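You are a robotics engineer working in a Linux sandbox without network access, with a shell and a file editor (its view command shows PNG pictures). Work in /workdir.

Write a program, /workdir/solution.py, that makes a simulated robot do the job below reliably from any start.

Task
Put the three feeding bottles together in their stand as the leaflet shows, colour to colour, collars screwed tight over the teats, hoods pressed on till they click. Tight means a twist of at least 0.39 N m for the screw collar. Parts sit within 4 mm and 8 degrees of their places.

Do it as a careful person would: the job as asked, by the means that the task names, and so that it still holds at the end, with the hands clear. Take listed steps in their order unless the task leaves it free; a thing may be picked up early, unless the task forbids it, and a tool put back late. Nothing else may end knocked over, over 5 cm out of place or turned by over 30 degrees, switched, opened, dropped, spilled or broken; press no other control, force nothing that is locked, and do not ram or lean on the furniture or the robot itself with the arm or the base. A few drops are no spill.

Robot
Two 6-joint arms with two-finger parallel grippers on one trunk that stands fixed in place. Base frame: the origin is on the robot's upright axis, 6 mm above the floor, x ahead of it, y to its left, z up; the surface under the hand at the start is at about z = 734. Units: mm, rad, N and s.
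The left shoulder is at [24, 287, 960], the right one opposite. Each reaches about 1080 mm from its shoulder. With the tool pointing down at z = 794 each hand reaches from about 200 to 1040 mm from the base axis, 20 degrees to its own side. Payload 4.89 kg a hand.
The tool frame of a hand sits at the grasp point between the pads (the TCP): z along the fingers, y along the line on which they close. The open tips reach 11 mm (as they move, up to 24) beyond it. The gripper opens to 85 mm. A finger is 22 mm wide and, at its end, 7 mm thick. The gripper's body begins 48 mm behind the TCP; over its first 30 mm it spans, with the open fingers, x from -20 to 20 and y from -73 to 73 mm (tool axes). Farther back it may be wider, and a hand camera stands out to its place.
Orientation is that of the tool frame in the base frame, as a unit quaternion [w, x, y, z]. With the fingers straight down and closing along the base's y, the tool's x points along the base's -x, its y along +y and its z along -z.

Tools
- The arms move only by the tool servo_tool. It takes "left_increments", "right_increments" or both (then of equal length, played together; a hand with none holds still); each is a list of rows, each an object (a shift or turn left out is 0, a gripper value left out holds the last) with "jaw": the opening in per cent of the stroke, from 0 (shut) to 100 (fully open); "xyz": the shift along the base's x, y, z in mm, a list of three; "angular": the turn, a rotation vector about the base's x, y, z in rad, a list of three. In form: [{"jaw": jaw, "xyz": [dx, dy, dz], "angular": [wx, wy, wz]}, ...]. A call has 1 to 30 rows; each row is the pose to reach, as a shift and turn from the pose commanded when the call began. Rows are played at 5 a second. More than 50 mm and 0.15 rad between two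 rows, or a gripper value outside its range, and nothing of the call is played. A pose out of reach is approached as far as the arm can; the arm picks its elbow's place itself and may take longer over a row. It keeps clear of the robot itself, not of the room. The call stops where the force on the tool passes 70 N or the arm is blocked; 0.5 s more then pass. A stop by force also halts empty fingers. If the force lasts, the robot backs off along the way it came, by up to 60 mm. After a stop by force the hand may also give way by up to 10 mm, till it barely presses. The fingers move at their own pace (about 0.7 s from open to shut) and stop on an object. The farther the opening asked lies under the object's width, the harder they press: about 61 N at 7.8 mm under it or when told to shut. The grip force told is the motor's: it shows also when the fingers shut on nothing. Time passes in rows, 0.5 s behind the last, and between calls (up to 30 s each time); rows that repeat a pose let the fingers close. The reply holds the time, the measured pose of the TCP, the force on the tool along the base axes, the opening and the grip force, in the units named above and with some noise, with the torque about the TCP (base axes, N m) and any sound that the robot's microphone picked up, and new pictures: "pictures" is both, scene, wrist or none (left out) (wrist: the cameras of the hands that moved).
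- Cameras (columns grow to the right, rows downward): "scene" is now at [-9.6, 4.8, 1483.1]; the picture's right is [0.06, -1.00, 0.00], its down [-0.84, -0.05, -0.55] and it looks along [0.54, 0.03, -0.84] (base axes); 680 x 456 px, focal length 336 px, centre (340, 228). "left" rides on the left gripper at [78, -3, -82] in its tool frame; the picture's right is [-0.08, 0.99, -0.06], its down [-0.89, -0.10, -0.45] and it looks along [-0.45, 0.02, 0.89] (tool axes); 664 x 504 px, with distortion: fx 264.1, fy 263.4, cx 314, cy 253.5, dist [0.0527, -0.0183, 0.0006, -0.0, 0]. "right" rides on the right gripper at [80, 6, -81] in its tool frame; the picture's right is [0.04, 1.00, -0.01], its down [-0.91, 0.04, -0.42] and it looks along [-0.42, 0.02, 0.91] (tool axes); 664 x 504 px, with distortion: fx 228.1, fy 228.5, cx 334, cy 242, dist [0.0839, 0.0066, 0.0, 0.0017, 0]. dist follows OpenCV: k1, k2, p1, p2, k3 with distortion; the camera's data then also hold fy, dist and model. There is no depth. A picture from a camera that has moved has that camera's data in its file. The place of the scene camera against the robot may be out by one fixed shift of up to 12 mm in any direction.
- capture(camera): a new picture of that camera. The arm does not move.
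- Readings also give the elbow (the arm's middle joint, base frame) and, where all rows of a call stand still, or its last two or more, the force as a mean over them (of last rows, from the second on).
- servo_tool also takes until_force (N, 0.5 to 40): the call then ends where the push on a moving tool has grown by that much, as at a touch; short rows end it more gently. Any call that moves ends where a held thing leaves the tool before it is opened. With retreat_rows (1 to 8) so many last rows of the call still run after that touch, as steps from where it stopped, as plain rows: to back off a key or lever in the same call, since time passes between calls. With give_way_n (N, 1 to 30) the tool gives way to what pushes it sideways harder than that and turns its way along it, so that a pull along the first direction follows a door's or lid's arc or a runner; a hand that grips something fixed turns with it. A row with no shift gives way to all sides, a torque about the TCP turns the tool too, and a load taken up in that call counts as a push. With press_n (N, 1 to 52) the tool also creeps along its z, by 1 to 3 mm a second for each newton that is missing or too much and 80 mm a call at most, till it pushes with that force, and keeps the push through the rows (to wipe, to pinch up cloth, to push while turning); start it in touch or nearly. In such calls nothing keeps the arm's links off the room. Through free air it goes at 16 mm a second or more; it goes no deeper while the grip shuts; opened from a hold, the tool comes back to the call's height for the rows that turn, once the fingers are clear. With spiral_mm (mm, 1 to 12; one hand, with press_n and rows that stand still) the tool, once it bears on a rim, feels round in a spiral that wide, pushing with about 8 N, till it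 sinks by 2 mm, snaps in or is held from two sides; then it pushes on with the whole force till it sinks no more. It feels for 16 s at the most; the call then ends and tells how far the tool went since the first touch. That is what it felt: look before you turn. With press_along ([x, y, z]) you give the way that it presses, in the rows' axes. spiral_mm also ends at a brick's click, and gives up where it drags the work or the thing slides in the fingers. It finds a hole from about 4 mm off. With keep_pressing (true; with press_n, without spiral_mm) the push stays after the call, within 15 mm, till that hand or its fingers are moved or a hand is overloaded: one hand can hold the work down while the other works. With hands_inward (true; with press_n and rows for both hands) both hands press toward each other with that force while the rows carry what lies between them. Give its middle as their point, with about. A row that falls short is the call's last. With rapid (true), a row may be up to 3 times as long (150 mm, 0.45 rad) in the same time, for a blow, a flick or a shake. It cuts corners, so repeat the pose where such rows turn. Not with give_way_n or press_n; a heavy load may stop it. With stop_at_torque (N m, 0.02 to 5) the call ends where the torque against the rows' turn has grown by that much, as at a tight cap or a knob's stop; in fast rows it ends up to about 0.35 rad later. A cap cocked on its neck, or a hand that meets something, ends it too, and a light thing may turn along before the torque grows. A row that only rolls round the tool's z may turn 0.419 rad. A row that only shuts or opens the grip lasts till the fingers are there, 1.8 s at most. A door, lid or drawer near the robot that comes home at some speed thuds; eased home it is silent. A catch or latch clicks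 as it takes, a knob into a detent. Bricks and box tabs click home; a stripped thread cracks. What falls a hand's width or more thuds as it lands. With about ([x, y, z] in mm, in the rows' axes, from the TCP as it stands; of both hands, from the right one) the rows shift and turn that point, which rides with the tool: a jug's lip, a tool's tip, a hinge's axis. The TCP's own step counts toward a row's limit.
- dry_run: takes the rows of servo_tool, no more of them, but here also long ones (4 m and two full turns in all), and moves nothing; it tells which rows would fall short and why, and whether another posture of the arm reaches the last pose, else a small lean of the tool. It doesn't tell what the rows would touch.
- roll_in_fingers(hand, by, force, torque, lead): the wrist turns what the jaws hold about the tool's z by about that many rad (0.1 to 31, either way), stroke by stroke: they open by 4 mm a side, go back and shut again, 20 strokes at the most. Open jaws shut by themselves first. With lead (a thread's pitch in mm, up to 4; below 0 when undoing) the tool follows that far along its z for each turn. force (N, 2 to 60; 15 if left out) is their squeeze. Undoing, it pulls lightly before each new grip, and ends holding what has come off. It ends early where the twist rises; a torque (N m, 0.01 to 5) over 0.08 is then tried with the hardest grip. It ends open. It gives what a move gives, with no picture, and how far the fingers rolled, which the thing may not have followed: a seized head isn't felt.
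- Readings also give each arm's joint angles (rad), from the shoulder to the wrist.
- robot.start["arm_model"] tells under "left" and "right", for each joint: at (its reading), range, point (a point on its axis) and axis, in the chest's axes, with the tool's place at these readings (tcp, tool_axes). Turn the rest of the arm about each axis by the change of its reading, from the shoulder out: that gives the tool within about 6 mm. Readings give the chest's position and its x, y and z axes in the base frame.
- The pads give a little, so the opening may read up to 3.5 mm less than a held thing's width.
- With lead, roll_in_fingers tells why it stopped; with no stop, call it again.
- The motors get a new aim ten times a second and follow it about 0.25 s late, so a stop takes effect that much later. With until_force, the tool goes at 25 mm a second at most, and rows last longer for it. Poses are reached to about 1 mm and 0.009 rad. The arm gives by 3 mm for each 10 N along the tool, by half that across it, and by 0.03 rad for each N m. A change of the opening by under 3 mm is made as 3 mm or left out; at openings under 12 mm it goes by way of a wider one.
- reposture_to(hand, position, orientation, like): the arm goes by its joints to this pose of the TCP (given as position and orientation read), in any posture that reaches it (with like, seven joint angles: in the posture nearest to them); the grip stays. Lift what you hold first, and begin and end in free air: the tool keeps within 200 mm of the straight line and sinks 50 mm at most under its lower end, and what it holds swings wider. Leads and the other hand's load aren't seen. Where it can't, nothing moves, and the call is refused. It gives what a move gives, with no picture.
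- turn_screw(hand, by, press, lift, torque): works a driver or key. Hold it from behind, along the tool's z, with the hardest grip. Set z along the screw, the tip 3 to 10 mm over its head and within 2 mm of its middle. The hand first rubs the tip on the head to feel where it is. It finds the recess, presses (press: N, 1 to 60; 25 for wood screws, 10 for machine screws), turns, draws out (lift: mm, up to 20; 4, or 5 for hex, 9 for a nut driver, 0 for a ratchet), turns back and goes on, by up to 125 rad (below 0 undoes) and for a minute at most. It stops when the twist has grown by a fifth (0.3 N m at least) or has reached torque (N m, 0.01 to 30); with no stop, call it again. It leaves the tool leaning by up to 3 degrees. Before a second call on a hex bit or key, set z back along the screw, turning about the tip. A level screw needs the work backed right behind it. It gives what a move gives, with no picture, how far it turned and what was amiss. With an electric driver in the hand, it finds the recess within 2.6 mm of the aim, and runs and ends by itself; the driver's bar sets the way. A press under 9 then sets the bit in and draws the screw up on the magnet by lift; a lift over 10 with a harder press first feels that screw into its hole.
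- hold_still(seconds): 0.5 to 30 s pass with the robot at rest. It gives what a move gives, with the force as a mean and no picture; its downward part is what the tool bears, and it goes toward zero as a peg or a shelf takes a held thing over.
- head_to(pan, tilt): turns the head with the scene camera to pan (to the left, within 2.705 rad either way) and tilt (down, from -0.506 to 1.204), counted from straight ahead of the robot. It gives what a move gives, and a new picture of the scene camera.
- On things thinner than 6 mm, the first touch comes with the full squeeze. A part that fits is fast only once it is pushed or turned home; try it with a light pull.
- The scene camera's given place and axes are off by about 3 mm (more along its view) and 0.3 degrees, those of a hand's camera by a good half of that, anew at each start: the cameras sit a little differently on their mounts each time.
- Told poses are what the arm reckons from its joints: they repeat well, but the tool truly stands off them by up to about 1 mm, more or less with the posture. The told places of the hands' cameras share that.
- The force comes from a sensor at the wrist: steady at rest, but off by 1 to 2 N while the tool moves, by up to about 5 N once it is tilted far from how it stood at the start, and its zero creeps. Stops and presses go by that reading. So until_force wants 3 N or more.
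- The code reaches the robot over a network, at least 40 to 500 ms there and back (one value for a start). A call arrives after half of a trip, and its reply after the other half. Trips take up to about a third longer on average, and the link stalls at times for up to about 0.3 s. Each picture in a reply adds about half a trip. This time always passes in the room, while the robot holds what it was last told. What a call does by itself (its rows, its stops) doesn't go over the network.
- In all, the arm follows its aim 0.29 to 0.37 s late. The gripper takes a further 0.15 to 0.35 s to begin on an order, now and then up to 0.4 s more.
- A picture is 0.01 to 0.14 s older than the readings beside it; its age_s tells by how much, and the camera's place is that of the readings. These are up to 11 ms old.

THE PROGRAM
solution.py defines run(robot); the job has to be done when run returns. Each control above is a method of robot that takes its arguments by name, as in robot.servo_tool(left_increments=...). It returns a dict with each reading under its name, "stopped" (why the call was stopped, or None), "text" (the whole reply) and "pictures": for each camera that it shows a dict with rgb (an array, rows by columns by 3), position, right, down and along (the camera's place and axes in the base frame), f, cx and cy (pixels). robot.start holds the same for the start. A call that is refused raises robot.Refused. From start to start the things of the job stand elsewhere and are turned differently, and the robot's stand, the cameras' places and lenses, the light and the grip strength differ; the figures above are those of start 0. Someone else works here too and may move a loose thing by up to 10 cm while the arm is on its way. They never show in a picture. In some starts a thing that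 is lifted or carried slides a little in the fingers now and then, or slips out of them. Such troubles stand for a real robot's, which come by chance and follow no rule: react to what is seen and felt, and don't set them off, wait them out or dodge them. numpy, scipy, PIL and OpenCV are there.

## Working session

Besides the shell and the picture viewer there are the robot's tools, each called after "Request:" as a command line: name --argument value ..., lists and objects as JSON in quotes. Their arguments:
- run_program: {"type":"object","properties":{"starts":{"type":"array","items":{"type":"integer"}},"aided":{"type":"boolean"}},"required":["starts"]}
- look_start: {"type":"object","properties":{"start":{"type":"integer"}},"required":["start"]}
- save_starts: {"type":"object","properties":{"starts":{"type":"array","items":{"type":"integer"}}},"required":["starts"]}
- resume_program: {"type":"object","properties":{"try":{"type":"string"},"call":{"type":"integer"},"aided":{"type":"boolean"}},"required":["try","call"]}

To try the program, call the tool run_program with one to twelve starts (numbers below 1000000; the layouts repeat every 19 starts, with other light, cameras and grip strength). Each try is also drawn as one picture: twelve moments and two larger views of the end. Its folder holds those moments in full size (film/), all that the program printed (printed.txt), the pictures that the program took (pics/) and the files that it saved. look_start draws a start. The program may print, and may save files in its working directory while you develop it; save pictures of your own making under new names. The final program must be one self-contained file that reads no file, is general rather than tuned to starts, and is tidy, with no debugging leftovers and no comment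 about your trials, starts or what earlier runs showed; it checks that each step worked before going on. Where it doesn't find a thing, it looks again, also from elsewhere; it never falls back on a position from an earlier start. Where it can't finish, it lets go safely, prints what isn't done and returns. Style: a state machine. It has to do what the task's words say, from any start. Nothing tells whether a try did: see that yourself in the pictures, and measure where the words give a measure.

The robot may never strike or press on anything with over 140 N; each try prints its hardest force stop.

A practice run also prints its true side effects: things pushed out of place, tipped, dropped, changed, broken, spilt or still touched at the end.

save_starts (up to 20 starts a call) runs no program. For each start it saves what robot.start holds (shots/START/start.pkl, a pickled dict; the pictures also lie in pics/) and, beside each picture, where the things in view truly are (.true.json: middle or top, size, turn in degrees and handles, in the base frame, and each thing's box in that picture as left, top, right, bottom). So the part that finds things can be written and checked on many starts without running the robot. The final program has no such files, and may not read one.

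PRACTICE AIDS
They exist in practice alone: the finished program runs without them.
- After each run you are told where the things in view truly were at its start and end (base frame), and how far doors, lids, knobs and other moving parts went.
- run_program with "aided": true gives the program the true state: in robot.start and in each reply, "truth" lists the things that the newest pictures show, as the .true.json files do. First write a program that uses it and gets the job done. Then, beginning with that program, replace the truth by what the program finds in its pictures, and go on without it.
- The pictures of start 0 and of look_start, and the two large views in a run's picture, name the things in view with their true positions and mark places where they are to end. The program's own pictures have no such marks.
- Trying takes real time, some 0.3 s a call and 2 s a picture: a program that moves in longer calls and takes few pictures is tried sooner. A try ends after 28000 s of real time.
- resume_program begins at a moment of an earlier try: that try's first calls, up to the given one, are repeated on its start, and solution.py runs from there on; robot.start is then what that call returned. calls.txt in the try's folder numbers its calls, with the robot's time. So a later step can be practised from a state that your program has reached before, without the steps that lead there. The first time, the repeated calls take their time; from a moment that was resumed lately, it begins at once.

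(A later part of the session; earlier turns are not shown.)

```bash
cd /workdir && ls && ls runs | tail -15 && wc -l src/* solution.py && cat dev/build.sh
```

```text
__pycache__
dev
keep
pics
runs
shots
solution.py
src
start0
027_start416
028_start506
029_start511
030_start608
030_start609
030_start610
030_start611
030_start612
030_start613
030_start614
030_start615
030_start616
030_start617
031_start617
032_start616
   106 src/00_head.py
   117 src/10_hand.py
   195 src/20_view.py
   126 src/25_stand.py
    38 src/27_leaflet.py
    70 src/30_shape.py
   207 src/35_part.py
   144 src/40_arm.py
   121 src/45_grasp.py
   218 src/50_bench.py
   518 src/60_job.py
  1944 solution.py
  3804 total
#!/bin/bash
# build.sh [dev|inject|final]
cd /workdir; python3 - <<'P'
import glob
open('dev/sol.py','w').write('\n\n\n'.join(open(f).read().strip('\n') for f in sorted(glob.glob('src/*.py')))+'\n')
P
case "$1" in
 dev) cat dev/sol.py dev/footer.py > solution.py;;
 inject) cat dev/sol.py dev/footer.py dev/inject.py > solution.py;;
 final) cp dev/sol.py solution.py;;
esac
python3 -m py_compile dev/sol.py; awk 'length>120{print "LONG",FILENAME,FNR}' src/*.py
```

```bash
cd /workdir && cat src/00_head* src/10_hand* src/20_view* src/25_stand*
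```

```text
"""Assemble three feeding bottles in their stand with two arms.

The job runs as a state machine (class Job). In the leaflet's order it sets the bottles
into their wells, lays the teats on, screws the collars down, tightens each one while the
other hand holds the bottle, and presses the hoods on. Units: mm, rad, N and N m.
"""
from collections import Counter
from dataclasses import dataclass, field, replace
from enum import Enum, auto
from itertools import product, takewhile

import cv2
import numpy as np
from numpy.lib.stride_tricks import sliding_window_view
from scipy.spatial.transform import Rotation

UP = np.array([0.0, 0.0, 1.0])
TABLE_GUESS = 740.0
FULL_GAP, FINGER_HALF_WIDTH = 85.0, 11.0

# Hues in degrees, once the grey of the room is balanced out.
HUES = {"pink": -8.0, "blue": -152.0, "green": 118.0, "amber": 34.0}
COLOURS = ("pink", "blue", "green")

# The stand at scale 1, in its own frame. The scale of the set is measured.
STAND_HALF = np.array([140.0, 46.0])
STAND_HEIGHT = 28.0
WELL_X = {"pink": -90.0, "blue": 0.0, "green": 90.0}
WELL_Y, WELL_RADIUS = 5.0, 28.3
DOT_Y, DOT_RADIUS = -35.5, 7.0

# The tilts, in degrees, at which each kind of part can come to rest.
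RESTING_TILTS = {"bottle": (0, 90, 180), "teat": (0, 52, 113), "collar": (0, 90, 180), "hood": (0, 90, 180)}

# At scale 1, the heights on which a part can come to rest: the table, the stand and a bottle's neck.
RESTING_HEIGHTS = (0.0, STAND_HEIGHT, 101.0)

# The leaflet's steps, and at scale 1 how high over the table each one leaves a part's foot.
STEPS = ("bottle", "teat", "collar", "tighten", "hood", "click")
FOOT_HEIGHT = {"bottle": 6.0, "teat": 95.3, "collar": 96.5, "tighten": 89.7, "hood": 108.5, "click": 107.0}
PART_OF = {"tighten": "collar", "click": "hood"}

# The steps whose parts a part has to be centred on.
CENTRED_ON = {"bottle": (), "teat": ("bottle",), "collar": ("bottle", "teat"), "hood": ("tighten",)}

# How far a part that rests flat, or leans on something, may stray from a guess: a shift and a turn.
RESTING, LEANING = (5, 5, 0, 0, 0, 0.2), (5, 5, 5, 0.2, 0.2, 0.2)

# About how far a hand's camera sits off its told place, in the same form.
MOUNT_ERROR = (2, 2, 3, 0.004, 0.004, 0.004)

# The ways in which a part can slide between the pads, in the same form: along the fingers, across them, and round.
SLIDES = np.array([(0, 0, 4, 0, 0, 0), (4, 0, 0, 0, 0, 0), (0, 0, 0, 0, 0.08, 0)])

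PITCH_RANGE = np.radians([-62.0, 40.0])

# Ways to hold a bottle from the side: the hand's pitch in degrees, and at scale 1 its height over the table.
HOLDS = ((-74, 53), (-68, 53), (-62, 53), (56, 54), (62, 58), (62, 64), (66, 64))
THREAD_PITCH, MOST_TURN = 3.0, 28.0

# The twist that a collar is given, and the least that will do where the pads slip. Both lie over the 0.39 asked for.
TIGHT, TIGHT_ENOUGH = 0.85, 0.5

# How often a step may fail before its bottle is left and the others are finished.
MOST_SETBACKS = 8


class Setback(Exception):
    """A step did not go as planned."""


def unit(v):
    return v / np.maximum(np.linalg.norm(v, axis=-1, keepdims=True), 1e-9)


def heading(angle):
    """The level unit vector, or vectors, at this angle from the x axis."""
    return np.stack([np.cos(angle), np.sin(angle), np.zeros_like(angle)], axis=-1)


def wrap(angle):
    return (angle + np.pi) % (2 * np.pi) - np.pi


def at_height(point, z):
    return np.array([point[0], point[1], z])


def level_distance(a, b):
    return float(np.hypot(a[0] - b[0], a[1] - b[1]))


def on_table(point):
    """Whether a point lies in the area ahead of the robot where things are looked for."""
    return 180 < point[0] < 1050 and abs(point[1]) < 780


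def box_distance(beyond):
    """The signed distance from a box, given how far a point lies beyond each pair of its faces."""
    return np.linalg.norm(np.maximum(beyond, 0), axis=-1) + np.minimum(beyond.max(axis=-1), 0)


def first(items):
    return items[0]


# ---------------------------------------------------------------- the robot's geometry

def finger_reach(gap):
    """How far the fingertips stand beyond the TCP at this opening."""
    return np.sqrt(57.15 ** 2 - (gap / 2 - 5) ** 2) - 32.3


@dataclass(eq=False)
class Hand:
    """A pose of a gripper: the TCP, the tool's axes as rows, and the opening."""
    position: np.ndarray
    axes: np.ndarray
    gap: float

    @classmethod
    def at(cls, position, yaw, pitch=0.0, gap=FULL_GAP):
        """Fingers down, closing on the level, the camera facing along yaw. pitch swings the tips that way."""
        ahead, c, s = heading(yaw), np.cos(pitch), np.sin(pitch)
        axes = [-c * ahead - s * UP, heading(yaw + np.pi / 2), s * ahead - c * UP]
        return cls(np.array(position, float), np.array(axes), gap)

    @property
    def yaw(self):
        return float(np.arctan2(-self.axes[1, 0], self.axes[1, 1]))

    @property
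    def pitch(self):
        return float(np.arctan2(-self.axes[0, 2], -self.axes[2, 2]))

    def shifted(self, shift):
        return replace(self, position=self.position + shift)

    def turned(self, angle):
        return Hand.at(self.position, self.yaw + angle, self.pitch, self.gap)

    def to_local(self, points):
        return (points - self.position) @ self.axes.T

    def to_base(self, local):
        return self.position + local @ self.axes

    def lowest_tip(self, gap):
        """How low the fingertips come when they close to this opening."""
        return self.position[2] + finger_reach(gap) * self.axes[2, 2] - FINGER_HALF_WIDTH * abs(self.axes[0, 2])

    def spheres(self):
        """Spheres, as rows of centre and radius, that wrap the fingers, the body and the boxes on it."""
        half, tip = self.gap / 2, finger_reach(self.gap)
        finger = [(x * side, half + y, tip - back, radius) for side in (1, -1)
                  for x, y, back, radius in ((6, 3, 5, 5.5), (5, 6, 20, 8), (8, 7, 45, 10), (5, 23, 50, 10))]
        one_half = np.array(finger + [(0, half + 10, tip - 33, 13), (0, half / 2 + 37, tip / 2 - 64, 14),
                                      (0, 57, -80, 14), (0, 22, -72, 22), (-43, 6, -93, 17), (-43, 6, -109, 17)])
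        middle = [(0, 0, -66, 21), (0, 0, -112, 40), (0, 0, -148, 42), (0, 0, -190, 42), (84, 0, -98, 20)]
        local = np.vstack([one_half, one_half * [1, -1, 1, 1], middle])
        return np.column_stack([self.to_base(local[:, :3]), local[:, 3]])


class Linkage:
    """The geometry of one arm, with its elbow up and its wrist as it starts."""
    UPPER_ARM, FOREARM, OFFSET, WRIST, TOOL = 425.0, 392.0, 134.0, 100.0, 242.0
    SPAN, BEND, ROLL = (156.0, 811.0), (0.3, 2.55), 2.95

    def __init__(self, base):
        self.base = base
        self.inwards = -np.sign(base[1])
        self.rest = base + (360.0, -140.0 * self.inwards, 0.0)

    def azimuth(self, hand):
        """The direction in which the arm extends. It is also the yaw in the middle of the wrist's range."""
        x, y, _ = hand.position - self.TOOL * hand.axes[2] - self.base
        return float(np.arctan2(y, x) - self.inwards * np.arcsin(self.OFFSET / max(np.hypot(x, y), self.OFFSET)))

    def unwound_yaw(self, hand):
        return self.azimuth(hand) + wrap(hand.yaw - self.azimuth(hand))

    def wrist(self, hand):
        """The wrist's place in the arm's plane, that plane's normal, and the wrist's middle axis."""
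        aside = heading(self.azimuth(hand) + np.pi / 2)
        back = unit(np.cross(aside, hand.axes[2]))
        aside *= self.inwards
        return hand.position - self.TOOL * hand.axes[2] + self.WRIST * back - self.OFFSET * aside, aside, back

    def slack(self, hand):
        """Roughly how many mm a pose lies within the arm's reach; negative beyond it."""
        wrist, aside, back = self.wrist(hand)
        span = np.linalg.norm(wrist - self.base)
        ahead = (wrist - self.base) @ heading(self.azimuth(hand))
        roll = np.arccos(np.clip(hand.axes[0] @ back, -1, 1))
        bend = np.arccos(np.clip(hand.axes[2] @ aside, -1, 1))
        return float(min(self.SPAN[1] - span, span - self.SPAN[0], ahead - 90, self.room_to_other_arm(hand),
                         300 * min(self.ROLL - roll, bend - self.BEND[0], self.BEND[1] - bend)))

    def room_to_other_arm(self, hand):
        """How far a hand keeps from the other arm's shoulder, and from that arm's hand at rest."""
        ends = (hand.position - np.outer([0.0, self.TOOL], hand.axes[2])) * [1, -1, 1]
        return min(min(level_distance(end, self.base) - 310, level_distance(end, self.rest) - 200) for end in ends)

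    def spheres(self, hand):
        """Spheres that wrap the forearm, the wrist and the hand."""
        wrist, aside, back = self.wrist(hand)
        span, along = np.linalg.norm(wrist - self.base), unit(wrist - self.base)
        foot = (self.UPPER_ARM ** 2 - self.FOREARM ** 2 + span ** 2) / (2 * span)
        rise = np.sqrt(max(self.UPPER_ARM ** 2 - foot ** 2, 0.0))
        elbow = self.base + foot * along + rise * unit(UP - along[2] * along)
        bend = wrist + self.OFFSET * aside
        centres = np.vstack([np.linspace(elbow, wrist + 10 * aside, 9), wrist + np.outer([35, 85], aside),
                             bend + np.outer([20, -20, -60, -100], back),
                             hand.position - (self.TOOL + 22) * hand.axes[2]])
        radii = [62.0] * 8 + [74.0, 70.0] + [54.0] * 6
        return np.vstack([np.column_stack([centres, radii]), hand.spheres()])


def gap_between(spheres, others):
    apart = np.linalg.norm(spheres[:, None, :3] - others[None, :, :3], axis=-1)
    return float((apart - spheres[:, None, 3] - others[None, :, 3]).min())




# ---------------------------------------------------------------- pictures

class View:
    """A picture with its camera's model, and with the hand that the camera rides on, if any."""

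    def __init__(self, picture, hand=None, mount_error=np.zeros(6)):
        self.hand = hand
        self.told_position = np.array(picture["position"], float)
        self.told_axes = np.array([picture[k] for k in ("right", "down", "along")], float)
        self.position, self.axes = self.mounted(mount_error)
        self.focal = np.array([picture["f"], picture.get("fy", picture["f"])], float)
        self.centre = np.array([picture["cx"], picture["cy"]], float)
        self.distortion = np.array(picture.get("dist", np.zeros(5)), float)
        rgb = cv2.GaussianBlur(np.asarray(picture["rgb"], np.float32), (0, 0), 0.7)
        red, green, blue = cv2.split(rgb / self.grey_of(rgb))
        self.size = np.array(red.shape[::-1])
        self.light = (red + green + blue) / 3
        self.chroma = (red - (green + blue) / 2, (green - blue) * np.float32(0.866))
        self.channels = {"light": self.light, "dark": -self.light}
        self.tints = {}

    @staticmethod
    def grey_of(rgb):
        """The colour cast, taken from the commonest of the dull colours."""
        pixels = rgb[::4, ::4].reshape(-1, 3)
        level = pixels.mean(axis=1)
        usable = (level > 35) & (pixels.max(axis=1) < 245)
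        if not usable.any():
            return np.ones(3, np.float32)
        casts = pixels[usable] / level[usable, None]
        grey = np.median(casts, axis=0)
        for _ in range(4):
            spread = np.abs(casts - grey).sum(axis=1)
            grey = np.median(casts[spread <= np.quantile(spread, 0.6)], axis=0)
        return grey

    def mounted(self, error):
        """The camera's place and axes, given a shift and a turn in its own axes."""
        return (self.told_position + error[:3] @ self.told_axes,
                Rotation.from_rotvec(error[3:]).as_matrix().T @ self.told_axes)

    def project(self, points, mount_error=None):
        position, axes = (self.position, self.axes) if mount_error is None else self.mounted(mount_error)
        local = (points - position) @ axes.T
        depth = np.maximum(local[..., 2], 0.45 * np.hypot(local[..., 0], local[..., 1]) + 1e-6)
        x, y = local[..., 0] / depth, local[..., 1] / depth
        k1, k2, p1, p2, k3 = self.distortion
        r2 = x * x + y * y
        gain = np.where(depth > local[..., 2], 2.0, 1 + r2 * (k1 + r2 * (k2 + r2 * k3)))
        bent = np.stack([x * gain + 2 * p1 * x * y + p2 * (r2 + 2 * x * x),
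                         y * gain + 2 * p2 * x * y + p1 * (r2 + 2 * y * y)], axis=-1)
        return bent * self.focal + self.centre

    def on_level(self, pixel, z):
        """The point at height z that shows at this pixel."""
        plain = ((np.asarray(pixel, float) - self.centre) / self.focal).reshape(1, 1, 2)
        ray = np.append(cv2.undistortPoints(plain, np.eye(3), self.distortion), 1.0) @ self.axes
        return self.position + ray * (z - self.position[2]) / min(ray[2], -1e-3)

    def shows(self, pixels, margin=2.0):
        return ((pixels >= margin) & (pixels <= self.size - 1 - margin)).all(axis=-1)

    def hides(self, points):
        """Which of the points lie behind the camera's own gripper."""
        hidden = np.zeros(points.shape[:-1], bool)
        if self.hand is not None:
            eye, local = self.hand.to_local(self.position), self.hand.to_local(points)
            for x in (19.0, 11.0, 4.0, -4.0, -11.0):
                share = (eye[0] - x) / np.maximum(eye[0] - local[..., 0], 1e-6)
                _, y, z = np.moveaxis(eye + share[..., None] * (local - eye), -1, 0)
                out, back = np.abs(y) - self.hand.gap / 2, finger_reach(self.hand.gap) - z
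                finger = (back > (-2 if x < 12 else 32)) & (out > -1.5) & (out < 10 + 0.55 * back)
                hidden |= (share < 1) & (finger | (z < -50) & (out < 35))
        return hidden

    def sees(self, points):
        return self.shows(self.project(points)) & ~self.hides(points)

    def pixels_per_mm(self, point):
        return self.focal[0] / max((point - self.position) @ self.axes[2], 20.0)

    def channel(self, name):
        """Brightness, darkness, or the strength of one of the hues."""
        if name not in self.channels:
            c, s = np.float32(heading(np.radians(HUES[name]))[:2])
            a, b = self.chroma
            self.channels[name] = np.maximum(a * c + b * s - np.abs(b * c - a * s), -4)
        return self.channels[name]

    def tint(self, colour):
        """From 0 to 1, how plainly each pixel has this colour and no other."""
        if colour not in self.tints:
            strength = self.channel(colour)
            strongest = strength >= np.max([self.channel(other) for other in HUES], axis=0)
            full = 0.45 if colour == "amber" else 0.22
            self.tints[colour] = np.clip(1.25 * strength * strongest / (self.light + 15) / full - 0.25, 0, 1)
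        return self.tints[colour]

    def blobs(self, colour, z):
        """The middle pixels of the patches of this colour that could be a part at height z."""
        _, _, stats, middles = cv2.connectedComponentsWithStats(np.uint8(self.tint(colour) > 0.45))
        return [middle for middle, area in zip(middles[1:], stats[1:, cv2.CC_STAT_AREA])
                if area > 15 and 60 < area / self.pixels_per_mm(self.on_level(middle, z)) ** 2 < 12000]

    def sample(self, image, pixels, outside=0.0):
        pixels = np.asarray(pixels, np.float32)
        grid = pixels.reshape(len(pixels), -1, 2)
        values = cv2.remap(image, grid, None, cv2.INTER_LINEAR, borderValue=float(outside))
        return values.reshape(pixels.shape[:-1])

    def find_edges(self, channel, pixels, normals, reach):
        """Along each normal, how far off the channel falls most steeply, and how steeply.

        The edge of a hue counts only where that hue shows plainly just inside it.
        """
        steps = np.arange(-np.ceil(reach) - 1.5, np.ceil(reach) + 1.6, 0.5)
        lines = pixels[:, None] + steps[:, None] * normals[:, None]
        aside = normals[:, None, ::-1] * [1, -1]
        profile = sum(self.sample(self.channel(channel), lines + k * aside) for k in (-1, 0, 1)) / 3
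        fall, steps = (profile[:, :-4] - profile[:, 4:]) / 2, steps[2:-2]
        before, middle, after = fall[:, :-2], fall[:, 1:-1], fall[:, 2:]
        peaks = np.where((middle >= before) & (middle > after), middle, 0.0)
        best = np.argmax(peaks * (1 - 0.5 * (steps[1:-1] / steps[-1]) ** 2), axis=1)
        before, middle, after = (v[np.arange(len(best)), best] for v in (before, peaks, after))
        shift = np.clip(0.25 * (after - before) / np.maximum(2 * middle - before - after, 1e-3), -0.25, 0.25)
        offsets, valid = steps[best + 1] + shift, self.shows(lines[:, 0]) & self.shows(lines[:, -1])
        if channel in HUES:
            valid &= self.sample(self.tint(channel), pixels + (offsets[:, None] - 1.5) * normals) > 0.22
        return offsets, np.where(valid, middle, 0.0)


def correlate(image, pattern, window):
    """The normalised correlation with a pattern, within its window, at each place in an image."""
    image, window = np.float32(image), np.float32(window)
    pattern = np.float32(window * (pattern - (pattern * window).sum() / window.sum()))
    match, total, squares = (cv2.matchTemplate(a, b, cv2.TM_CCORR)
                             for a, b in ((image, pattern), (image, window), (image ** 2, window)))
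    variance = squares - total ** 2 / window.sum() + 0.01 * window.sum()
    return match / np.sqrt(variance * (pattern ** 2).sum() + 1e-6)


@dataclass
class Outline:
    """Edge points of a model, in its own frame, across which a channel falls off outwards."""
    channel: str
    points: np.ndarray
    tangents: np.ndarray
    outwards: np.ndarray
    steepness: float


def fit_outlines(model, views, start, spread, reaches):
    """Move a model's parameters until its outlines lie on the edges in the pictures.

    spread tells how far each parameter may stray from start (0 holds it), and reaches how
    many pixels away edges are sought in each round. Blur may swell or shrink the outlines
    by about the model's HALO, in pixels. Returns the parameters and the share of the
    outlines in view that ended on an edge.
    """
    values, spread = np.array(start, float), np.asarray(spread, float)
    free = np.flatnonzero(spread)
    share = 0.0
    for reach in reaches:
        slopes, offsets, weights, in_view = [], [], [], 0
        for view in views:
            for line in model.outlines(values, view):
                if len(line.points) == 0:
                    continue
                pixels = model.project(values, view, line.points)
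                along = model.project(values, view, line.points + 0.1 * line.tangents) - pixels
                out = model.project(values, view, line.points + 0.1 * line.outwards) - pixels
                normals = unit(along[:, ::-1] * [1, -1])
                normals *= np.sign((normals * out).sum(axis=1, keepdims=True))
                offset, steepness = view.find_edges(line.channel, pixels, normals, reach)
                nudged = [model.project(values + 1e-3 * spread * (np.arange(len(values)) == k), view, line.points)
                          for k in free]
                slopes.append(np.stack([((moved - pixels) * normals).sum(axis=1) / 1e-3 for moved in nudged], axis=1))
                offsets.append(offset)
                weights.append(np.clip(steepness / line.steepness - 0.5, 0.0, 1.0))
                in_view += view.shows(pixels, reach + 4).sum()
        if in_view < 8:
            return values, 0.0
        offsets, weights = np.concatenate(offsets), np.concatenate(weights)
        slopes = np.column_stack([np.vstack(slopes), np.full(len(offsets), model.HALO)])
        strayed = np.append((values - start)[free] / spread[free], 0.0)
        step = np.zeros(len(strayed))
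        for width in np.geomspace(reach, max(reach / 4, 0.5), 5):
            robust = weights / (1 + ((offsets - slopes @ step) / width) ** 2) ** 2
            step = np.linalg.solve((slopes.T * robust) @ slopes + np.eye(len(step)),
                                   (slopes.T * robust) @ offsets - strayed)
        values[free] += step[:-1] * spread[free]
        share = ((weights > 0.1) & (np.abs(offsets - slopes @ step) < 1.0)).sum() / in_view
    return values, min(float(share), 1.0)


# ---------------------------------------------------------------- the stand

@dataclass
class Stand:
    """The stand's pose: the middle of its foot, which lies on the table, its turn and its scale."""
    foot: np.ndarray
    yaw: float
    scale: float

    @classmethod
    def of(cls, values):
        return cls(np.array(values[:3]), values[3], values[4])

    def values(self):
        return np.array([*self.foot, self.yaw, self.scale])

    def axes(self):
        return np.array([heading(self.yaw), heading(self.yaw + np.pi / 2), UP])

    def to_base(self, local):
        return self.foot + self.scale * np.asarray(local) @ self.axes()

    def to_local(self, points):
        return (points - self.foot) @ self.axes().T / self.scale

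    def well(self, colour, height=0.0):
        return self.to_base([WELL_X[colour], WELL_Y, height])

    def under(self, point):
        return self.distance(at_height(point, self.foot[2])) < 5

    def distance(self, points):
        """How far the points are from the stand's block."""
        local = self.to_local(points)
        beyond = np.concatenate([np.abs(local[..., :2]) - STAND_HALF, local[..., 2:] - STAND_HEIGHT], axis=-1)
        return self.scale * box_distance(beyond)


class StandModel:
    """The stand's edges, dots and empty wells. Parameters: those of Stand, then perhaps a camera's mount error."""
    HALO = 0.0

    def __init__(self, filled=()):
        self.rings = [self.ring(colour, x, DOT_Y, DOT_RADIUS, 16, 4.0) for colour, x in WELL_X.items()]
        self.rings += [self.ring("dark", x, WELL_Y, WELL_RADIUS, 37, 6.0)
                       for colour, x in WELL_X.items() if colour not in filled]

    @staticmethod
    def ring(channel, x, y, radius, count, steepness):
        out = heading(np.arange(count) * 2 * np.pi / count)
        return Outline(channel, [x, y, STAND_HEIGHT] + radius * out, np.cross(UP, out), out, steepness)

    def outlines(self, values, view):
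        stand, lines = Stand.of(values), list(self.rings)
        for k, sign in product((0, 1), (1, -1)):
            out, along = sign * np.eye(3)[k], np.eye(3)[1 - k]
            height = STAND_HEIGHT if stand.to_local(view.position) @ out < STAND_HALF[k] else 0.0
            steps = np.arange(4 - STAND_HALF[1 - k], STAND_HALF[1 - k] - 3, 6.0)[:, None]
            points = STAND_HALF[k] * out + steps * along + height * UP
            lines.append(Outline("light", points[~view.hides(stand.to_base(points))], along, out, 8.0))
        return lines

    @staticmethod
    def project(values, view, points):
        return view.project(Stand.of(values).to_base(points), values[5:] if len(values) > 5 else None)


def level_grid(middle, half, cell):
    """Points in a level rectangle: rows run along y, columns along x."""
    x, y = np.meshgrid(np.arange(-half[0], half[0] + 1, cell), np.arange(-half[1], half[1] + 1, cell))
    return middle + np.stack([x, y, np.zeros_like(x)], axis=-1)


def usual_light(view, grid):
    """The median brightness of a view over a grid of points."""
    pixels = view.project(grid)
    return np.median(np.append(view.sample(view.light, pixels)[view.shows(pixels)], 1.0))


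def stand_guesses(view, middle, half, scales=(0.92, 1.0, 1.08)):
    """Rough poses of the stand within a rectangle on the table, the likeliest first."""
    cell, border = 4.0, 176.0
    grid = level_grid(middle + STAND_HEIGHT * UP, np.add(half, border), cell)
    table = usual_light(view, level_grid(middle, half, 20.0))
    plan = np.log(np.clip(view.sample(view.light, view.project(grid), table) / table, 0.9, 3.0))
    patch = level_grid(np.zeros(3), (border, border), cell)
    guesses = []
    for scale, yaw in product(scales, np.arange(0, np.pi, np.pi / 36)):
        local = Stand(np.zeros(3), yaw, scale).to_local(patch)
        outside = (np.abs(local[..., :2]) - STAND_HALF).max(axis=-1)
        in_well = np.min([np.hypot(local[..., 0] - x, local[..., 1]) for x in WELL_X.values()], axis=0) < WELL_RADIUS
        match = correlate(plan, (outside < 0) - 0.6 * in_well, outside < 22)
        row, column = np.unravel_index(match.argmax(), match.shape)
        foot = at_height(grid[row + len(patch) // 2, column + len(patch) // 2], middle[2])
        guesses.append((float(match.max()), Stand(foot, yaw, scale)))
    distinct = []
    for match, stand in sorted(guesses, key=lambda guess: -guess[0]):
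        if match > 0.4 and all(level_distance(stand.foot, other.foot) > 120 for other in distinct):
            distinct.append(stand)
    return distinct


def match_stand(view, guess, spread, filled=()):
    """The stand's pose in a close view, tried both ways round, and the share of it that fits."""
    fits = [fit_outlines(StandModel(filled), [view], replace(guess, yaw=guess.yaw + turn).values(), spread,
                         (12, 8, 5, 3, 2)) for turn in (0.0, np.pi)]
    values, share = max(fits, key=lambda fit: fit[1])
    return Stand.of(values), share


def stands_along_sight(view, guess):
    """Poses of the stand, nearer and smaller or farther and larger, that all look alike in a view from above."""
    eye = view.position
    guesses = stand_guesses(view, guess.foot, (120, 120))
    stand, _ = match_stand(view, guesses[0] if guesses else guess, [20, 20, 0, 0.2, 0.1])
    return [Stand(eye + k * (stand.foot - eye), stand.yaw, k * stand.scale) for k in np.linspace(0.88, 1.12, 7)]


def fit_mount(views, guess, spread):
    """Fit the stand and the error of a camera's mount. Returns the share that fits in the worst view, and both."""
    values, _ = fit_outlines(StandModel(), views, [*guess.values(), *np.zeros(6)], [*spread, *MOUNT_ERROR],
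                             (14, 10, 8, 5, 3, 2, 2))
    least = min(fit_outlines(StandModel(), [view], values, 0.01 * np.eye(len(values))[0], (2,))[1] for view in views)
    return least, Stand.of(values), values[5:]
```

```bash
cd /workdir && cat src/27_leaflet* src/30_shape* src/35_part* src/40_arm*
```

```text
@dataclass
class Leaflet:
    """The card that leans back on the table: the middle of its front edge, the way it leans, and half its width."""
    foot: np.ndarray
    yaw: float
    half_width: float
    DEPTH, HEIGHT, LEAN = 230.0, 300.0, 0.5

    def to_local(self, points):
        return (points - self.foot) @ np.array([heading(self.yaw), heading(self.yaw + np.pi / 2), UP]).T

    def distance(self, points):
        back, aside, up = np.moveaxis(self.to_local(points), -1, 0)
        before = up * np.sin(self.LEAN) - back * np.cos(self.LEAN)
        profile = np.max([before, back - self.DEPTH, up - self.HEIGHT], axis=0)
        return box_distance(np.stack([profile, np.abs(aside) - self.half_width], axis=-1)) - 5


def find_leaflet(view, stand):
    """The leaflet, found by its bright front edge and corners against the table, or None."""
    cell, half = 6.0, np.array([222.0, 300.0])
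    grid = level_grid(stand.foot + (200, 0, 0), half + (210, 360), cell)
    patch = level_grid(np.zeros(3), half, cell)
    table = usual_light(view, level_grid(stand.foot, (250, 400), 20.0))
    plan = np.log(np.clip(view.sample(view.light, view.project(grid), table) / table, 1.0, 2.0))
    plan[stand.distance(grid) < 25] = 0.0
    best, leaflet = 0.5, None
    for half_width, yaw in product(np.arange(170, 241, 10.0), np.radians(np.arange(-36, 37, 3))):
        back, aside, _ = np.moveaxis(Leaflet(np.zeros(3), yaw, half_width).to_local(patch), -1, 0)
        beyond = np.abs(aside) - half_width
        match = correlate(plan, (back > 0) & (beyond < 0), (np.abs(back - 10) < 50) & (beyond < 50))
        if match.max() > best:
            row, column = np.unravel_index(match.argmax(), match.shape)
            foot = grid[row + patch.shape[0] // 2, column + patch.shape[1] // 2]
            best, leaflet = match.max(), Leaflet(foot, yaw, half_width)
    return leaflet


# ---------------------------------------------------------------- the parts

class Shape:
    """A body of revolution at scale 1.

    Its corners are (radius, height) pairs that run outwards along the foot, up the outside
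    and back in. bands lists the faces that have the part's colour, if not all do.
    """

    def __init__(self, corners, bands=None):
        self.corners = np.array(corners, float)
        self.radius, self.height = self.corners.max(axis=0)
        self.faces = np.diff(self.corners, axis=0)
        self.normals = unit(self.faces[:, ::-1] * [1, -1])
        self.levels = (self.normals * self.corners[:-1]).sum(axis=1)
        self.bands = np.arange(len(self.faces)) if bands is None else np.array(bands)
        rims = [(radius * out + height * UP, np.cross(UP, out)) for radius, height in self.corners[1:] if radius > 0
                for out in heading(np.linspace(0, 2 * np.pi, 8 + int(2 * radius), endpoint=False))]
        self.rims = np.array(rims)

    def face_seen(self, eye, points):
        """The face that the ray from the eye through each point meets first, or -1."""
        rays = unit(points - eye)[:, None, :]
        across, up = self.normals.T
        rest = self.levels - up * eye[2]
        square, mixed = (rays[..., :2] ** 2).sum(axis=-1), rays[..., :2] @ eye[:2]
        a = across ** 2 * square - (up * rays[..., 2]) ** 2 + 1e-12
        b = across ** 2 * mixed + up * rays[..., 2] * rest
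        c = across ** 2 * (eye[:2] @ eye[:2]) - rest ** 2
        root = np.sqrt(np.maximum(b * b - a * c, 0))
        depth = np.stack([(-b - root) / a, (-b + root) / a])
        r = np.sqrt(np.abs(square * depth ** 2 + 2 * mixed * depth + eye[:2] @ eye[:2])) - self.corners[:-1, 0]
        z = eye[2] + depth * rays[..., 2] - self.corners[:-1, 1]
        along = (r * self.faces[:, 0] + z * self.faces[:, 1]) / (self.faces ** 2).sum(axis=1)
        met = (depth > 0) & (np.abs(r * across + z * up) < 0.01) & (np.abs(along - 0.5) <= 0.5)
        depth = np.where(met, depth, np.inf).min(axis=0)
        return np.where(met.any(axis=(0, 2)), depth.argmin(axis=1), -1)

    def coloured(self, eye, points):
        return np.isin(self.face_seen(eye, points), self.bands)

    def edges(self, eye, width):
        """Points, tangents and outward normals where the colour ends, for at least this width on both sides."""
        candidates = [self.rims]
        for corner, face, (across, up), level in zip(self.corners, self.faces, self.normals, self.levels):
            grazing = (level - up * eye[2]) / (across * np.hypot(eye[0], eye[1]) + 1e-9)
            if abs(grazing) < 1:
                steps = corner + np.linspace(0, 1, 2 + int(np.linalg.norm(face) / 2.5))[1:-1, None] * face
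                for out in heading(np.arctan2(eye[1], eye[0]) + np.arccos(grazing) * np.array([1, -1])):
                    points = steps @ [out, UP]
                    candidates.append(np.stack(np.broadcast_arrays(points, unit(face @ [out, UP])), axis=1))
        points, tangents = np.concatenate(candidates).transpose(1, 0, 2)
        normals = unit(np.cross(tangents, points - eye))
        for step in (0.03, width):
            side = 1.0 * self.coloured(eye, points - step * normals) - self.coloured(eye, points + step * normals)
            points, tangents, normals = (v[side != 0] for v in (points, tangents, normals * side[:, None]))
        return points, tangents, normals


SHAPES = {
    "bottle": Shape([(0, 0), (27.0, 0), (27.3, 4.5), (27.2, 15.0), (27.3, 67.4), (27.5, 70.0), (23.1, 75.5),
                     (21.1, 78.0), (20.5, 95.0), (0, 95.0)], bands=(2, 4, 5)),
    "teat": Shape([(0, 0), (16.0, 0), (16.0, 5.6), (20.3, 5.6), (20.4, 8.3), (14.0, 8.3), (14.0, 21.0),
                   (6.4, 29.8), (4.8, 37.0), (6.0, 41.6), (3.5, 46.3), (0, 46.3)]),
    "collar": Shape([(22.0, 0), (27.0, 0), (27.1, 16.9), (23.1, 16.9), (23.1, 21.6), (21.6, 23.3), (18.6, 23.0),
                     (15.2, 15.5), (22.0, 15.0), (22.0, 0)]),
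    "hood": Shape([(0, 0), (26.4, 0), (26.5, 30.0), (23.7, 39.8), (13.5, 46.4), (0, 46.4)]),
}


@dataclass(eq=False)
class Part:
    """A part and its pose: the middle of its foot, and its axis from the foot to the top."""
    kind: str
    colour: str
    scale: float
    foot: np.ndarray
    axis: np.ndarray = field(default_factory=UP.copy)

    @property
    def shape(self):
        return SHAPES[self.kind]

    @property
    def radius(self):
        return self.scale * self.shape.radius

    @property
    def height(self):
        return self.scale * self.shape.height

    @property
    def middle(self):
        return self.foot + self.axis * self.height / 2

    @property
    def tilt(self):
        return float(np.arccos(np.clip(self.axis[2], -1, 1)))

    def extent(self, sign):
        """The height of its highest (1) or lowest (-1) point."""
        reach = self.shape.corners @ [np.sin(self.tilt), sign * self.axis[2]]
        return self.foot[2] + sign * self.scale * reach.max()

    def resting(self, place, axis=UP):
        """The same part with its middle over a place, lying on that place's level."""
        turned = replace(self, foot=place - axis * self.height / 2, axis=axis)
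        return replace(turned, foot=turned.foot + (place[2] - turned.extent(-1)) * UP)

    def settled(self, level):
        """The same part once it is let go on a level: upright if it leans but little, else lying."""
        tilts = np.radians(RESTING_TILTS[self.kind])
        tilt = 0.0 if self.tilt < 0.6 else tilts[np.abs(tilts - self.tilt).argmin()]
        axis = np.cos(tilt) * UP + np.sin(tilt) * unit(self.axis * [1, 1, 0])
        return self.resting(at_height(self.middle, level), axis)

    def axes(self):
        side = unit(np.cross(self.axis, np.eye(3)[np.abs(self.axis).argmin()]))
        return np.array([side, np.cross(self.axis, side), self.axis])

    def to_local(self, points):
        return (points - self.foot) @ self.axes().T / self.scale

    def distance(self, points):
        """How far the points are from the cylinder round the part."""
        along = (points - self.middle) @ self.axis
        across = np.sqrt(np.abs(((points - self.middle) ** 2).sum(axis=-1) - along ** 2))
        return box_distance(np.stack([across - self.radius, np.abs(along) - self.height / 2], axis=-1))

    def spheres(self):
        """Small spheres along the rims of that cylinder."""
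        ring = (self.radius - 5) * heading(np.arange(8) * np.pi / 4) @ self.axes()
        centres = np.vstack([self.foot + height * self.axis + ring for height in (5, self.height - 5)])
        return np.column_stack([centres, np.full(len(centres), 6.0)])


class PartModel:
    """A part's coloured outline. Parameters: a shift, and a turn about the pivot, in the given axes.

    squash is the share of its width, along the second of these axes, that a grip leaves it.
    Edges within core of its axis are left out, as where a teat fills a collar.
    """
    HALO = 0.7

    def __init__(self, part, axes=np.eye(3), pivot=None, squash=1.0, core=0.0):
        self.part, self.axes, self.core = part, axes, core
        self.pivot = part.middle if pivot is None else pivot
        self.squash = axes.T @ np.diag([1.0, squash, 1.0]) @ axes

    def turn(self, values):
        return Rotation.from_rotvec(values[3:] @ self.axes).as_matrix()

    def moved(self, values, points):
        return (points - self.pivot) @ self.squash @ self.turn(values).T + self.pivot + values[:3] @ self.axes

    def posed(self, values):
        return replace(self.part, foot=self.moved(values, self.part.foot), axis=self.turn(values) @ self.part.axis)

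    def outlines(self, values, view):
        part, own = self.part, self.part.axes()
        eye = (view.position - self.pivot - values[:3] @ self.axes) @ self.turn(values) @ np.linalg.inv(self.squash)
        width = min(2.5 / view.pixels_per_mm(part.middle), 4.0)
        points, tangents, outwards = part.shape.edges(part.to_local(eye + self.pivot), width)
        seen = np.hypot(points[:, 0], points[:, 1]) >= self.core
        points = part.foot + part.scale * points @ own
        seen &= ~view.hides(self.moved(values, points))
        return [Outline(part.colour, points[seen], tangents[seen] @ own, outwards[seen] @ own, 2.0)]

    def project(self, values, view, points):
        return view.project(self.moved(values, points))

    def fit(self, views, spread, reaches=(6, 4, 2, 2), start=np.zeros(6)):
        """The part as the pictures show it, and the share of its outline that fits."""
        values, share = fit_outlines(self, views, start, spread, reaches)
        return self.posed(values), share


def fit_upright(part, views, rise=0.0):
    """A part in the stand as the pictures show it, and the share of its outline that fits."""
    return PartModel(part, core=20.0 * (part.kind == "collar")).fit(views, (4, 4, rise, 0, 0, 0), (8, 5, 3, 2))


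def compare(part, view, slack=0.0):
    """How like the picture the part is, at the best place within slack on its level, and the part there."""
    cell = 2.5
    sight = unit(part.middle - view.position)
    across = unit(np.cross(sight, view.axes[1]))
    own, more = int((np.hypot(part.radius, part.height / 2) + 8) / cell), int(slack / cell)
    steps = cell * np.arange(-own - more, own + more + 1)
    grid = part.middle + np.stack(np.meshgrid(steps, steps), axis=-1) @ [across, np.cross(sight, across)]
    inner = grid[more:len(grid) - more, more:len(grid) - more]
    faces = part.shape.face_seen(part.to_local(view.position), part.to_local(inner).reshape(-1, 3))
    faces = faces.reshape(inner.shape[:2])
    seen = view.sees(inner)
    if seen[faces >= 0].sum() <= 0.7 * (faces >= 0).sum():
        return None, part
    window = cv2.dilate(np.uint8(faces >= 0), cv2.getStructuringElement(cv2.MORPH_ELLIPSE, (9, 9))) * seen
    pattern = cv2.GaussianBlur(np.float32(np.isin(faces, part.shape.bands)), (0, 0), 0.6)
    tint = cv2.GaussianBlur(view.sample(view.tint(part.colour), view.project(grid)), (0, 0), 0.5)
    match = correlate(tint, pattern, window)
    row, column = np.unravel_index(match.argmax(), match.shape)
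    middle = view.on_level(view.project(grid[row + own, column + own]), part.middle[2])
    return float(match.max()), replace(part, foot=part.foot + middle - part.middle)


def likeness(part, views):
    """How like the part is in the views that show it. The worst third may have it covered, and is left out."""
    scores = [compare(part, view)[0] for view in views if view.sees(part.middle)]
    scores = sorted(score for score in scores if score is not None)
    return float(np.mean(scores[len(scores) // 3:])) if len(scores) > 1 else 0.85 * sum(scores)


def resting_axes(kind):
    """The ways in which a part can lie, upright first, as one list of axes for each tilt."""
    return [[np.cos(tilt) * UP + np.sin(tilt) * heading(yaw)
             for yaw in np.linspace(0, 2 * np.pi, 12 if np.sin(tilt) > 0.1 else 1, endpoint=False)]
            for tilt in np.radians(RESTING_TILTS[kind])]


def poses_at(part, view, pixel, stand):
    """Rough poses of a part that could show at this pixel: the best for each height and tilt."""
    for height, axes in product(RESTING_HEIGHTS, resting_axes(part.kind)):
        level, tries = stand.foot[2] + stand.scale * height, []
        for axis in axes:
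            middle = view.on_level(pixel, part.resting(level * UP, axis).middle[2])
            if height == 0 or stand.under(middle):
                tries.append(compare(part.resting(at_height(middle, level), axis), view, part.height / 2.5))
        score, guess = max(tries, key=lambda one: one[0] or 0, default=(0, None))
        if (score or 0) > 0.55:
            yield guess


def sightings(wanted, views, stand, fitted):
    """Parts like the wanted ones, other than the fitted ones, with their likeness, the likeliest first."""
    table = stand.foot[2]
    blobs = [(view, colour, pixel) for view in views for colour in HUES
             if any(part.colour == colour for part in wanted) for pixel in view.blobs(colour, table + 25)]
    blobs.sort(key=lambda blob: abs(level_distance(blob[0].on_level(blob[2], table), blob[0].position) - 120))
    found = []
    for view, colour, pixel in blobs:
        ray = np.linspace(view.on_level(pixel, table), view.on_level(pixel, table + 160), 40)
        sure = [part for score, part in found if score > 0.87]
        met = [part for part in sure + fitted if part.colour == colour and part.distance(ray).min() < 2]
        if not on_table(ray[0]) or any(part in sure for part in met):
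            continue
        kinds = {part.kind for part in wanted if part.colour == colour} - {part.kind for part in met}
        for kind in sorted(kinds):
            for guess in poses_at(Part(kind, colour, stand.scale, ray[0]), view, pixel, stand):
                showing = [other for other in views if other.sees(guess.middle)]
                guess, _ = PartModel(guess).fit(showing, LEANING if stand.under(guess.middle) else RESTING, (6, 3, 2))
                found.append((likeness(guess, showing), guess))
    return sorted((one for one in found if one[0] > 0.6), key=first, reverse=True)


def find_parts(wanted, views, stand, fitted):
    """The likeliest sighting of each wanted part, no two of them in one place, and whether all are sure."""
    missing, parts, least = [(part.kind, part.colour) for part in wanted], [], 1.0
    for score, part in sightings(wanted, views, stand, fitted):
        if (part.kind, part.colour) in missing and all(other.distance(part.middle) > 5 for other in parts):
            missing.remove((part.kind, part.colour))
            parts, least = parts + [part], score
    return parts, not missing and least > 0.8


def closest_pose(rough, views, stand):
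    """The pose that fits close views of a part best, however it lies, or None if the last view doesn't bear it out."""
    guesses = [part for _, part in sightings([rough], views, stand, [])]
    fits = []
    for guess in [rough] + [part for part in guesses if level_distance(part.middle, rough.middle) < 35][:6]:
        resting, share = PartModel(guess).fit(views, RESTING, (8, 4, 2, 2))
        fits.append((share + 0.1, resting))
        leaning, share = PartModel(resting).fit(views, LEANING, (8, 6, 4, 2, 2))
        fits.append((share, leaning))
    share, part = max(fits, key=first)
    if part.tilt < 0.1:
        part = replace(part, foot=part.middle - part.height / 2 * UP, axis=UP)
    return part if share > 0.5 and PartModel(part).fit(views[-1:], RESTING, (2,))[1] > 0.35 else None
# ---------------------------------------------------------------- moving an arm

class Arm:
    """One arm: its moves, its grip, its camera and the part that it carries.

    Rows count from the commanded pose, which differs from the measured one under load, so it is kept as aim.
    """

    def __init__(self, robot, side, readings):
        self.robot, self.side, self.readings = robot, side, readings
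        self.linkage = Linkage(np.add(readings["arm_model"][side]["point"][0], readings["chest position"]))
        self.mount_error = np.zeros(6)
        self.aim = self.hand
        self.load = None
        self.heard_snap = self.leant = False

    def reading(self, name):
        return np.array(self.readings[f"{self.side}_{name}"], float)

    @property
    def hand(self):
        axes = Rotation.from_quat(np.roll(self.reading("orientation"), -1)).as_matrix().T
        return Hand(self.reading("position"), axes, float(np.clip(self.reading("finger_gap"), 0, FULL_GAP)))

    @property
    def twist(self):
        """The torque on the tool about the upright."""
        return float(self.reading("torque")[2])

    def mean_twist(self):
        """The twist over some seconds at rest, as single readings waver under load."""
        twists = []
        for _ in range(5):
            self.servo([{"xyz": [0.0, 0.0, 0.0]}])
            twists.append(self.twist)
        return float(np.mean(twists))

    def servo(self, rows, **options):
        """Play rows. Returns whether the call ended early. A move may be stopped only by a touch or twist asked for."""
        reply = self.robot.servo_tool(**{f"{self.side}_increments": rows}, **options)
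        self.readings.update(reply)
        stopped, fell_short = reply["stopped"] or "", "out of reach" in reply["text"]
        self.keep_aim(rows[-1], stopped or fell_short or "press_n" in options)
        self.leant = "leant on" in reply["text"]
        sounds = [line for line in reply["text"].splitlines() if "heard" in line]
        self.heard_snap |= any("snap" in line or "click" in line for line in sounds)
        self.check_load()
        asked = options.keys() & {"until_force", "stop_at_torque", "press_n"} and "left the tool" not in stopped
        if stopped and not asked and "jaw" not in rows[0]:
            raise Setback(f"the {self.side} arm {stopped}")
        return bool(stopped) or fell_short

    def check_load(self):
        """Raise a Setback if the load is gone, going by two readings."""
        if self.load is not None and not self.grips(self.load):
            self.readings.update(self.robot.hold_still(seconds=0.5))
            if not self.grips(self.load):
                self.load = None
                raise Setback("a part slipped out of the fingers")

    def keep_aim(self, row, cut_short):
        """Move the aim on by a call's last row. Where that isn't known to hold, the measured pose stands in."""
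        turn = Rotation.from_rotvec(row.get("angular", np.zeros(3))).as_matrix()
        self.aim = Hand(self.aim.position + row.get("xyz", 0.0), self.aim.axes @ turn.T, self.hand.gap)
        free = "jaw" not in row and np.linalg.norm(self.reading("contact_force")) < 5
        if cut_short or free and np.linalg.norm(self.aim.position - self.hand.position) > 1.8:
            self.aim = self.hand

    def rows_to(self, poses):
        return [{"xyz": (pose.position - self.aim.position).tolist(),
                 "angular": Rotation.from_matrix(pose.axes.T @ self.aim.axes).as_rotvec().tolist()} for pose in poses]

    def can_follow(self, poses):
        return "short" not in self.robot.dry_run(**{f"{self.side}_increments": self.rows_to(poses)})["text"]

    def follow(self, poses, **options):
        """Go through the poses in as few calls as may be. Returns whether a call ended early, which ends the move."""
        while poses:
            rows = list(takewhile(lambda row: np.linalg.norm(row["angular"]) < 2.9, self.rows_to(poses[:30])))
            if self.servo(rows, **options):
                return True
            poses = poses[len(rows):]
            if poses:
                poses = self.line(self.hand, poses[0]) + poses[1:]
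        return False

    def line(self, start, goal, step=42.0):
        """Poses that lead straight to the goal, turning the way that the wrist's range allows."""
        begin, end = (np.array([*pose.position, self.linkage.unwound_yaw(pose), pose.pitch]) for pose in (start, goal))
        count = max(np.linalg.norm((end - begin)[:3]) / step, np.linalg.norm((end - begin)[3:]) / 0.135, 1)
        return [Hand.at(pose[:3], *pose[3:], goal.gap) for pose in np.linspace(begin, end, int(np.ceil(count)) + 1)[1:]]

    def move(self, goal, step=42.0, **options):
        return self.follow(self.line(self.hand, goal, step), **options)

    def feel_to(self, goal, step=5.0):
        """Go slowly to the goal or to the first touch. Returns how much of the way is left."""
        self.move(goal, step, until_force=4.0 if step < 3 else 6.0)
        return float(np.linalg.norm(goal.position - self.hand.position))

    def press(self, force, rows, **options):
        self.servo([{"xyz": [0.0, 0.0, 0.0]}] * rows, press_n=force, press_along=[0.0, 0.0, -1.0], **options)

    def ease(self):
        """Take the push off whatever the tool bears on."""
        push = self.reading("contact_force")[2]
        if push > 5:
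            self.servo([{"xyz": [0.0, 0.0, 0.3 * push]}])

    def grip(self, gap):
        rows = [{"jaw": float(np.clip(100 * gap / FULL_GAP, 0, 100))}]
        if all(self.servo(rows) for _ in range(3)):
            raise Setback(f"the {self.side} fingers keep being stopped")

    def grips(self, part):
        return self.reading("gripper_force") > 1.5 and self.hand.gap > 0.6 * part.radius

    def open_to(self, gap):
        self.load = None
        if abs(self.hand.gap - gap) > 2.5:
            self.grip(gap)

    def look(self):
        self.servo([{"xyz": [0.0, 0.0, 0.0]}], pictures="wrist")
        return View(self.readings["pictures"][self.side], self.hand, self.mount_error)

    def within_reach(self, hand):
        """The pose, shifted on its level towards the middle of the arm's range as far as need be."""
        out = (hand.position - self.linkage.base) * [1, 1, 0]
        way = 550 * unit(out) - out
        shifted = (hand.shifted(share * way) for share in np.linspace(0, 1, 40))
        return next((pose for pose in shifted if self.linkage.slack(pose) >= 0), hand)

    def take_up(self, part):
        """Note a part as gripped. Pads that hold it by its sides have centred it between them."""
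        self.load = load = in_hand(part, self.hand)
        if not crosswise(load):
            self.load = replace(load, foot=load.foot * [1, 0, 1], axis=unit(load.axis * [1, 0, 1]))

    def spheres(self, hand):
        load = [] if self.load is None else [carried(self.load, hand).spheres()]
        return np.vstack([self.linkage.spheres(hand), *load])
```

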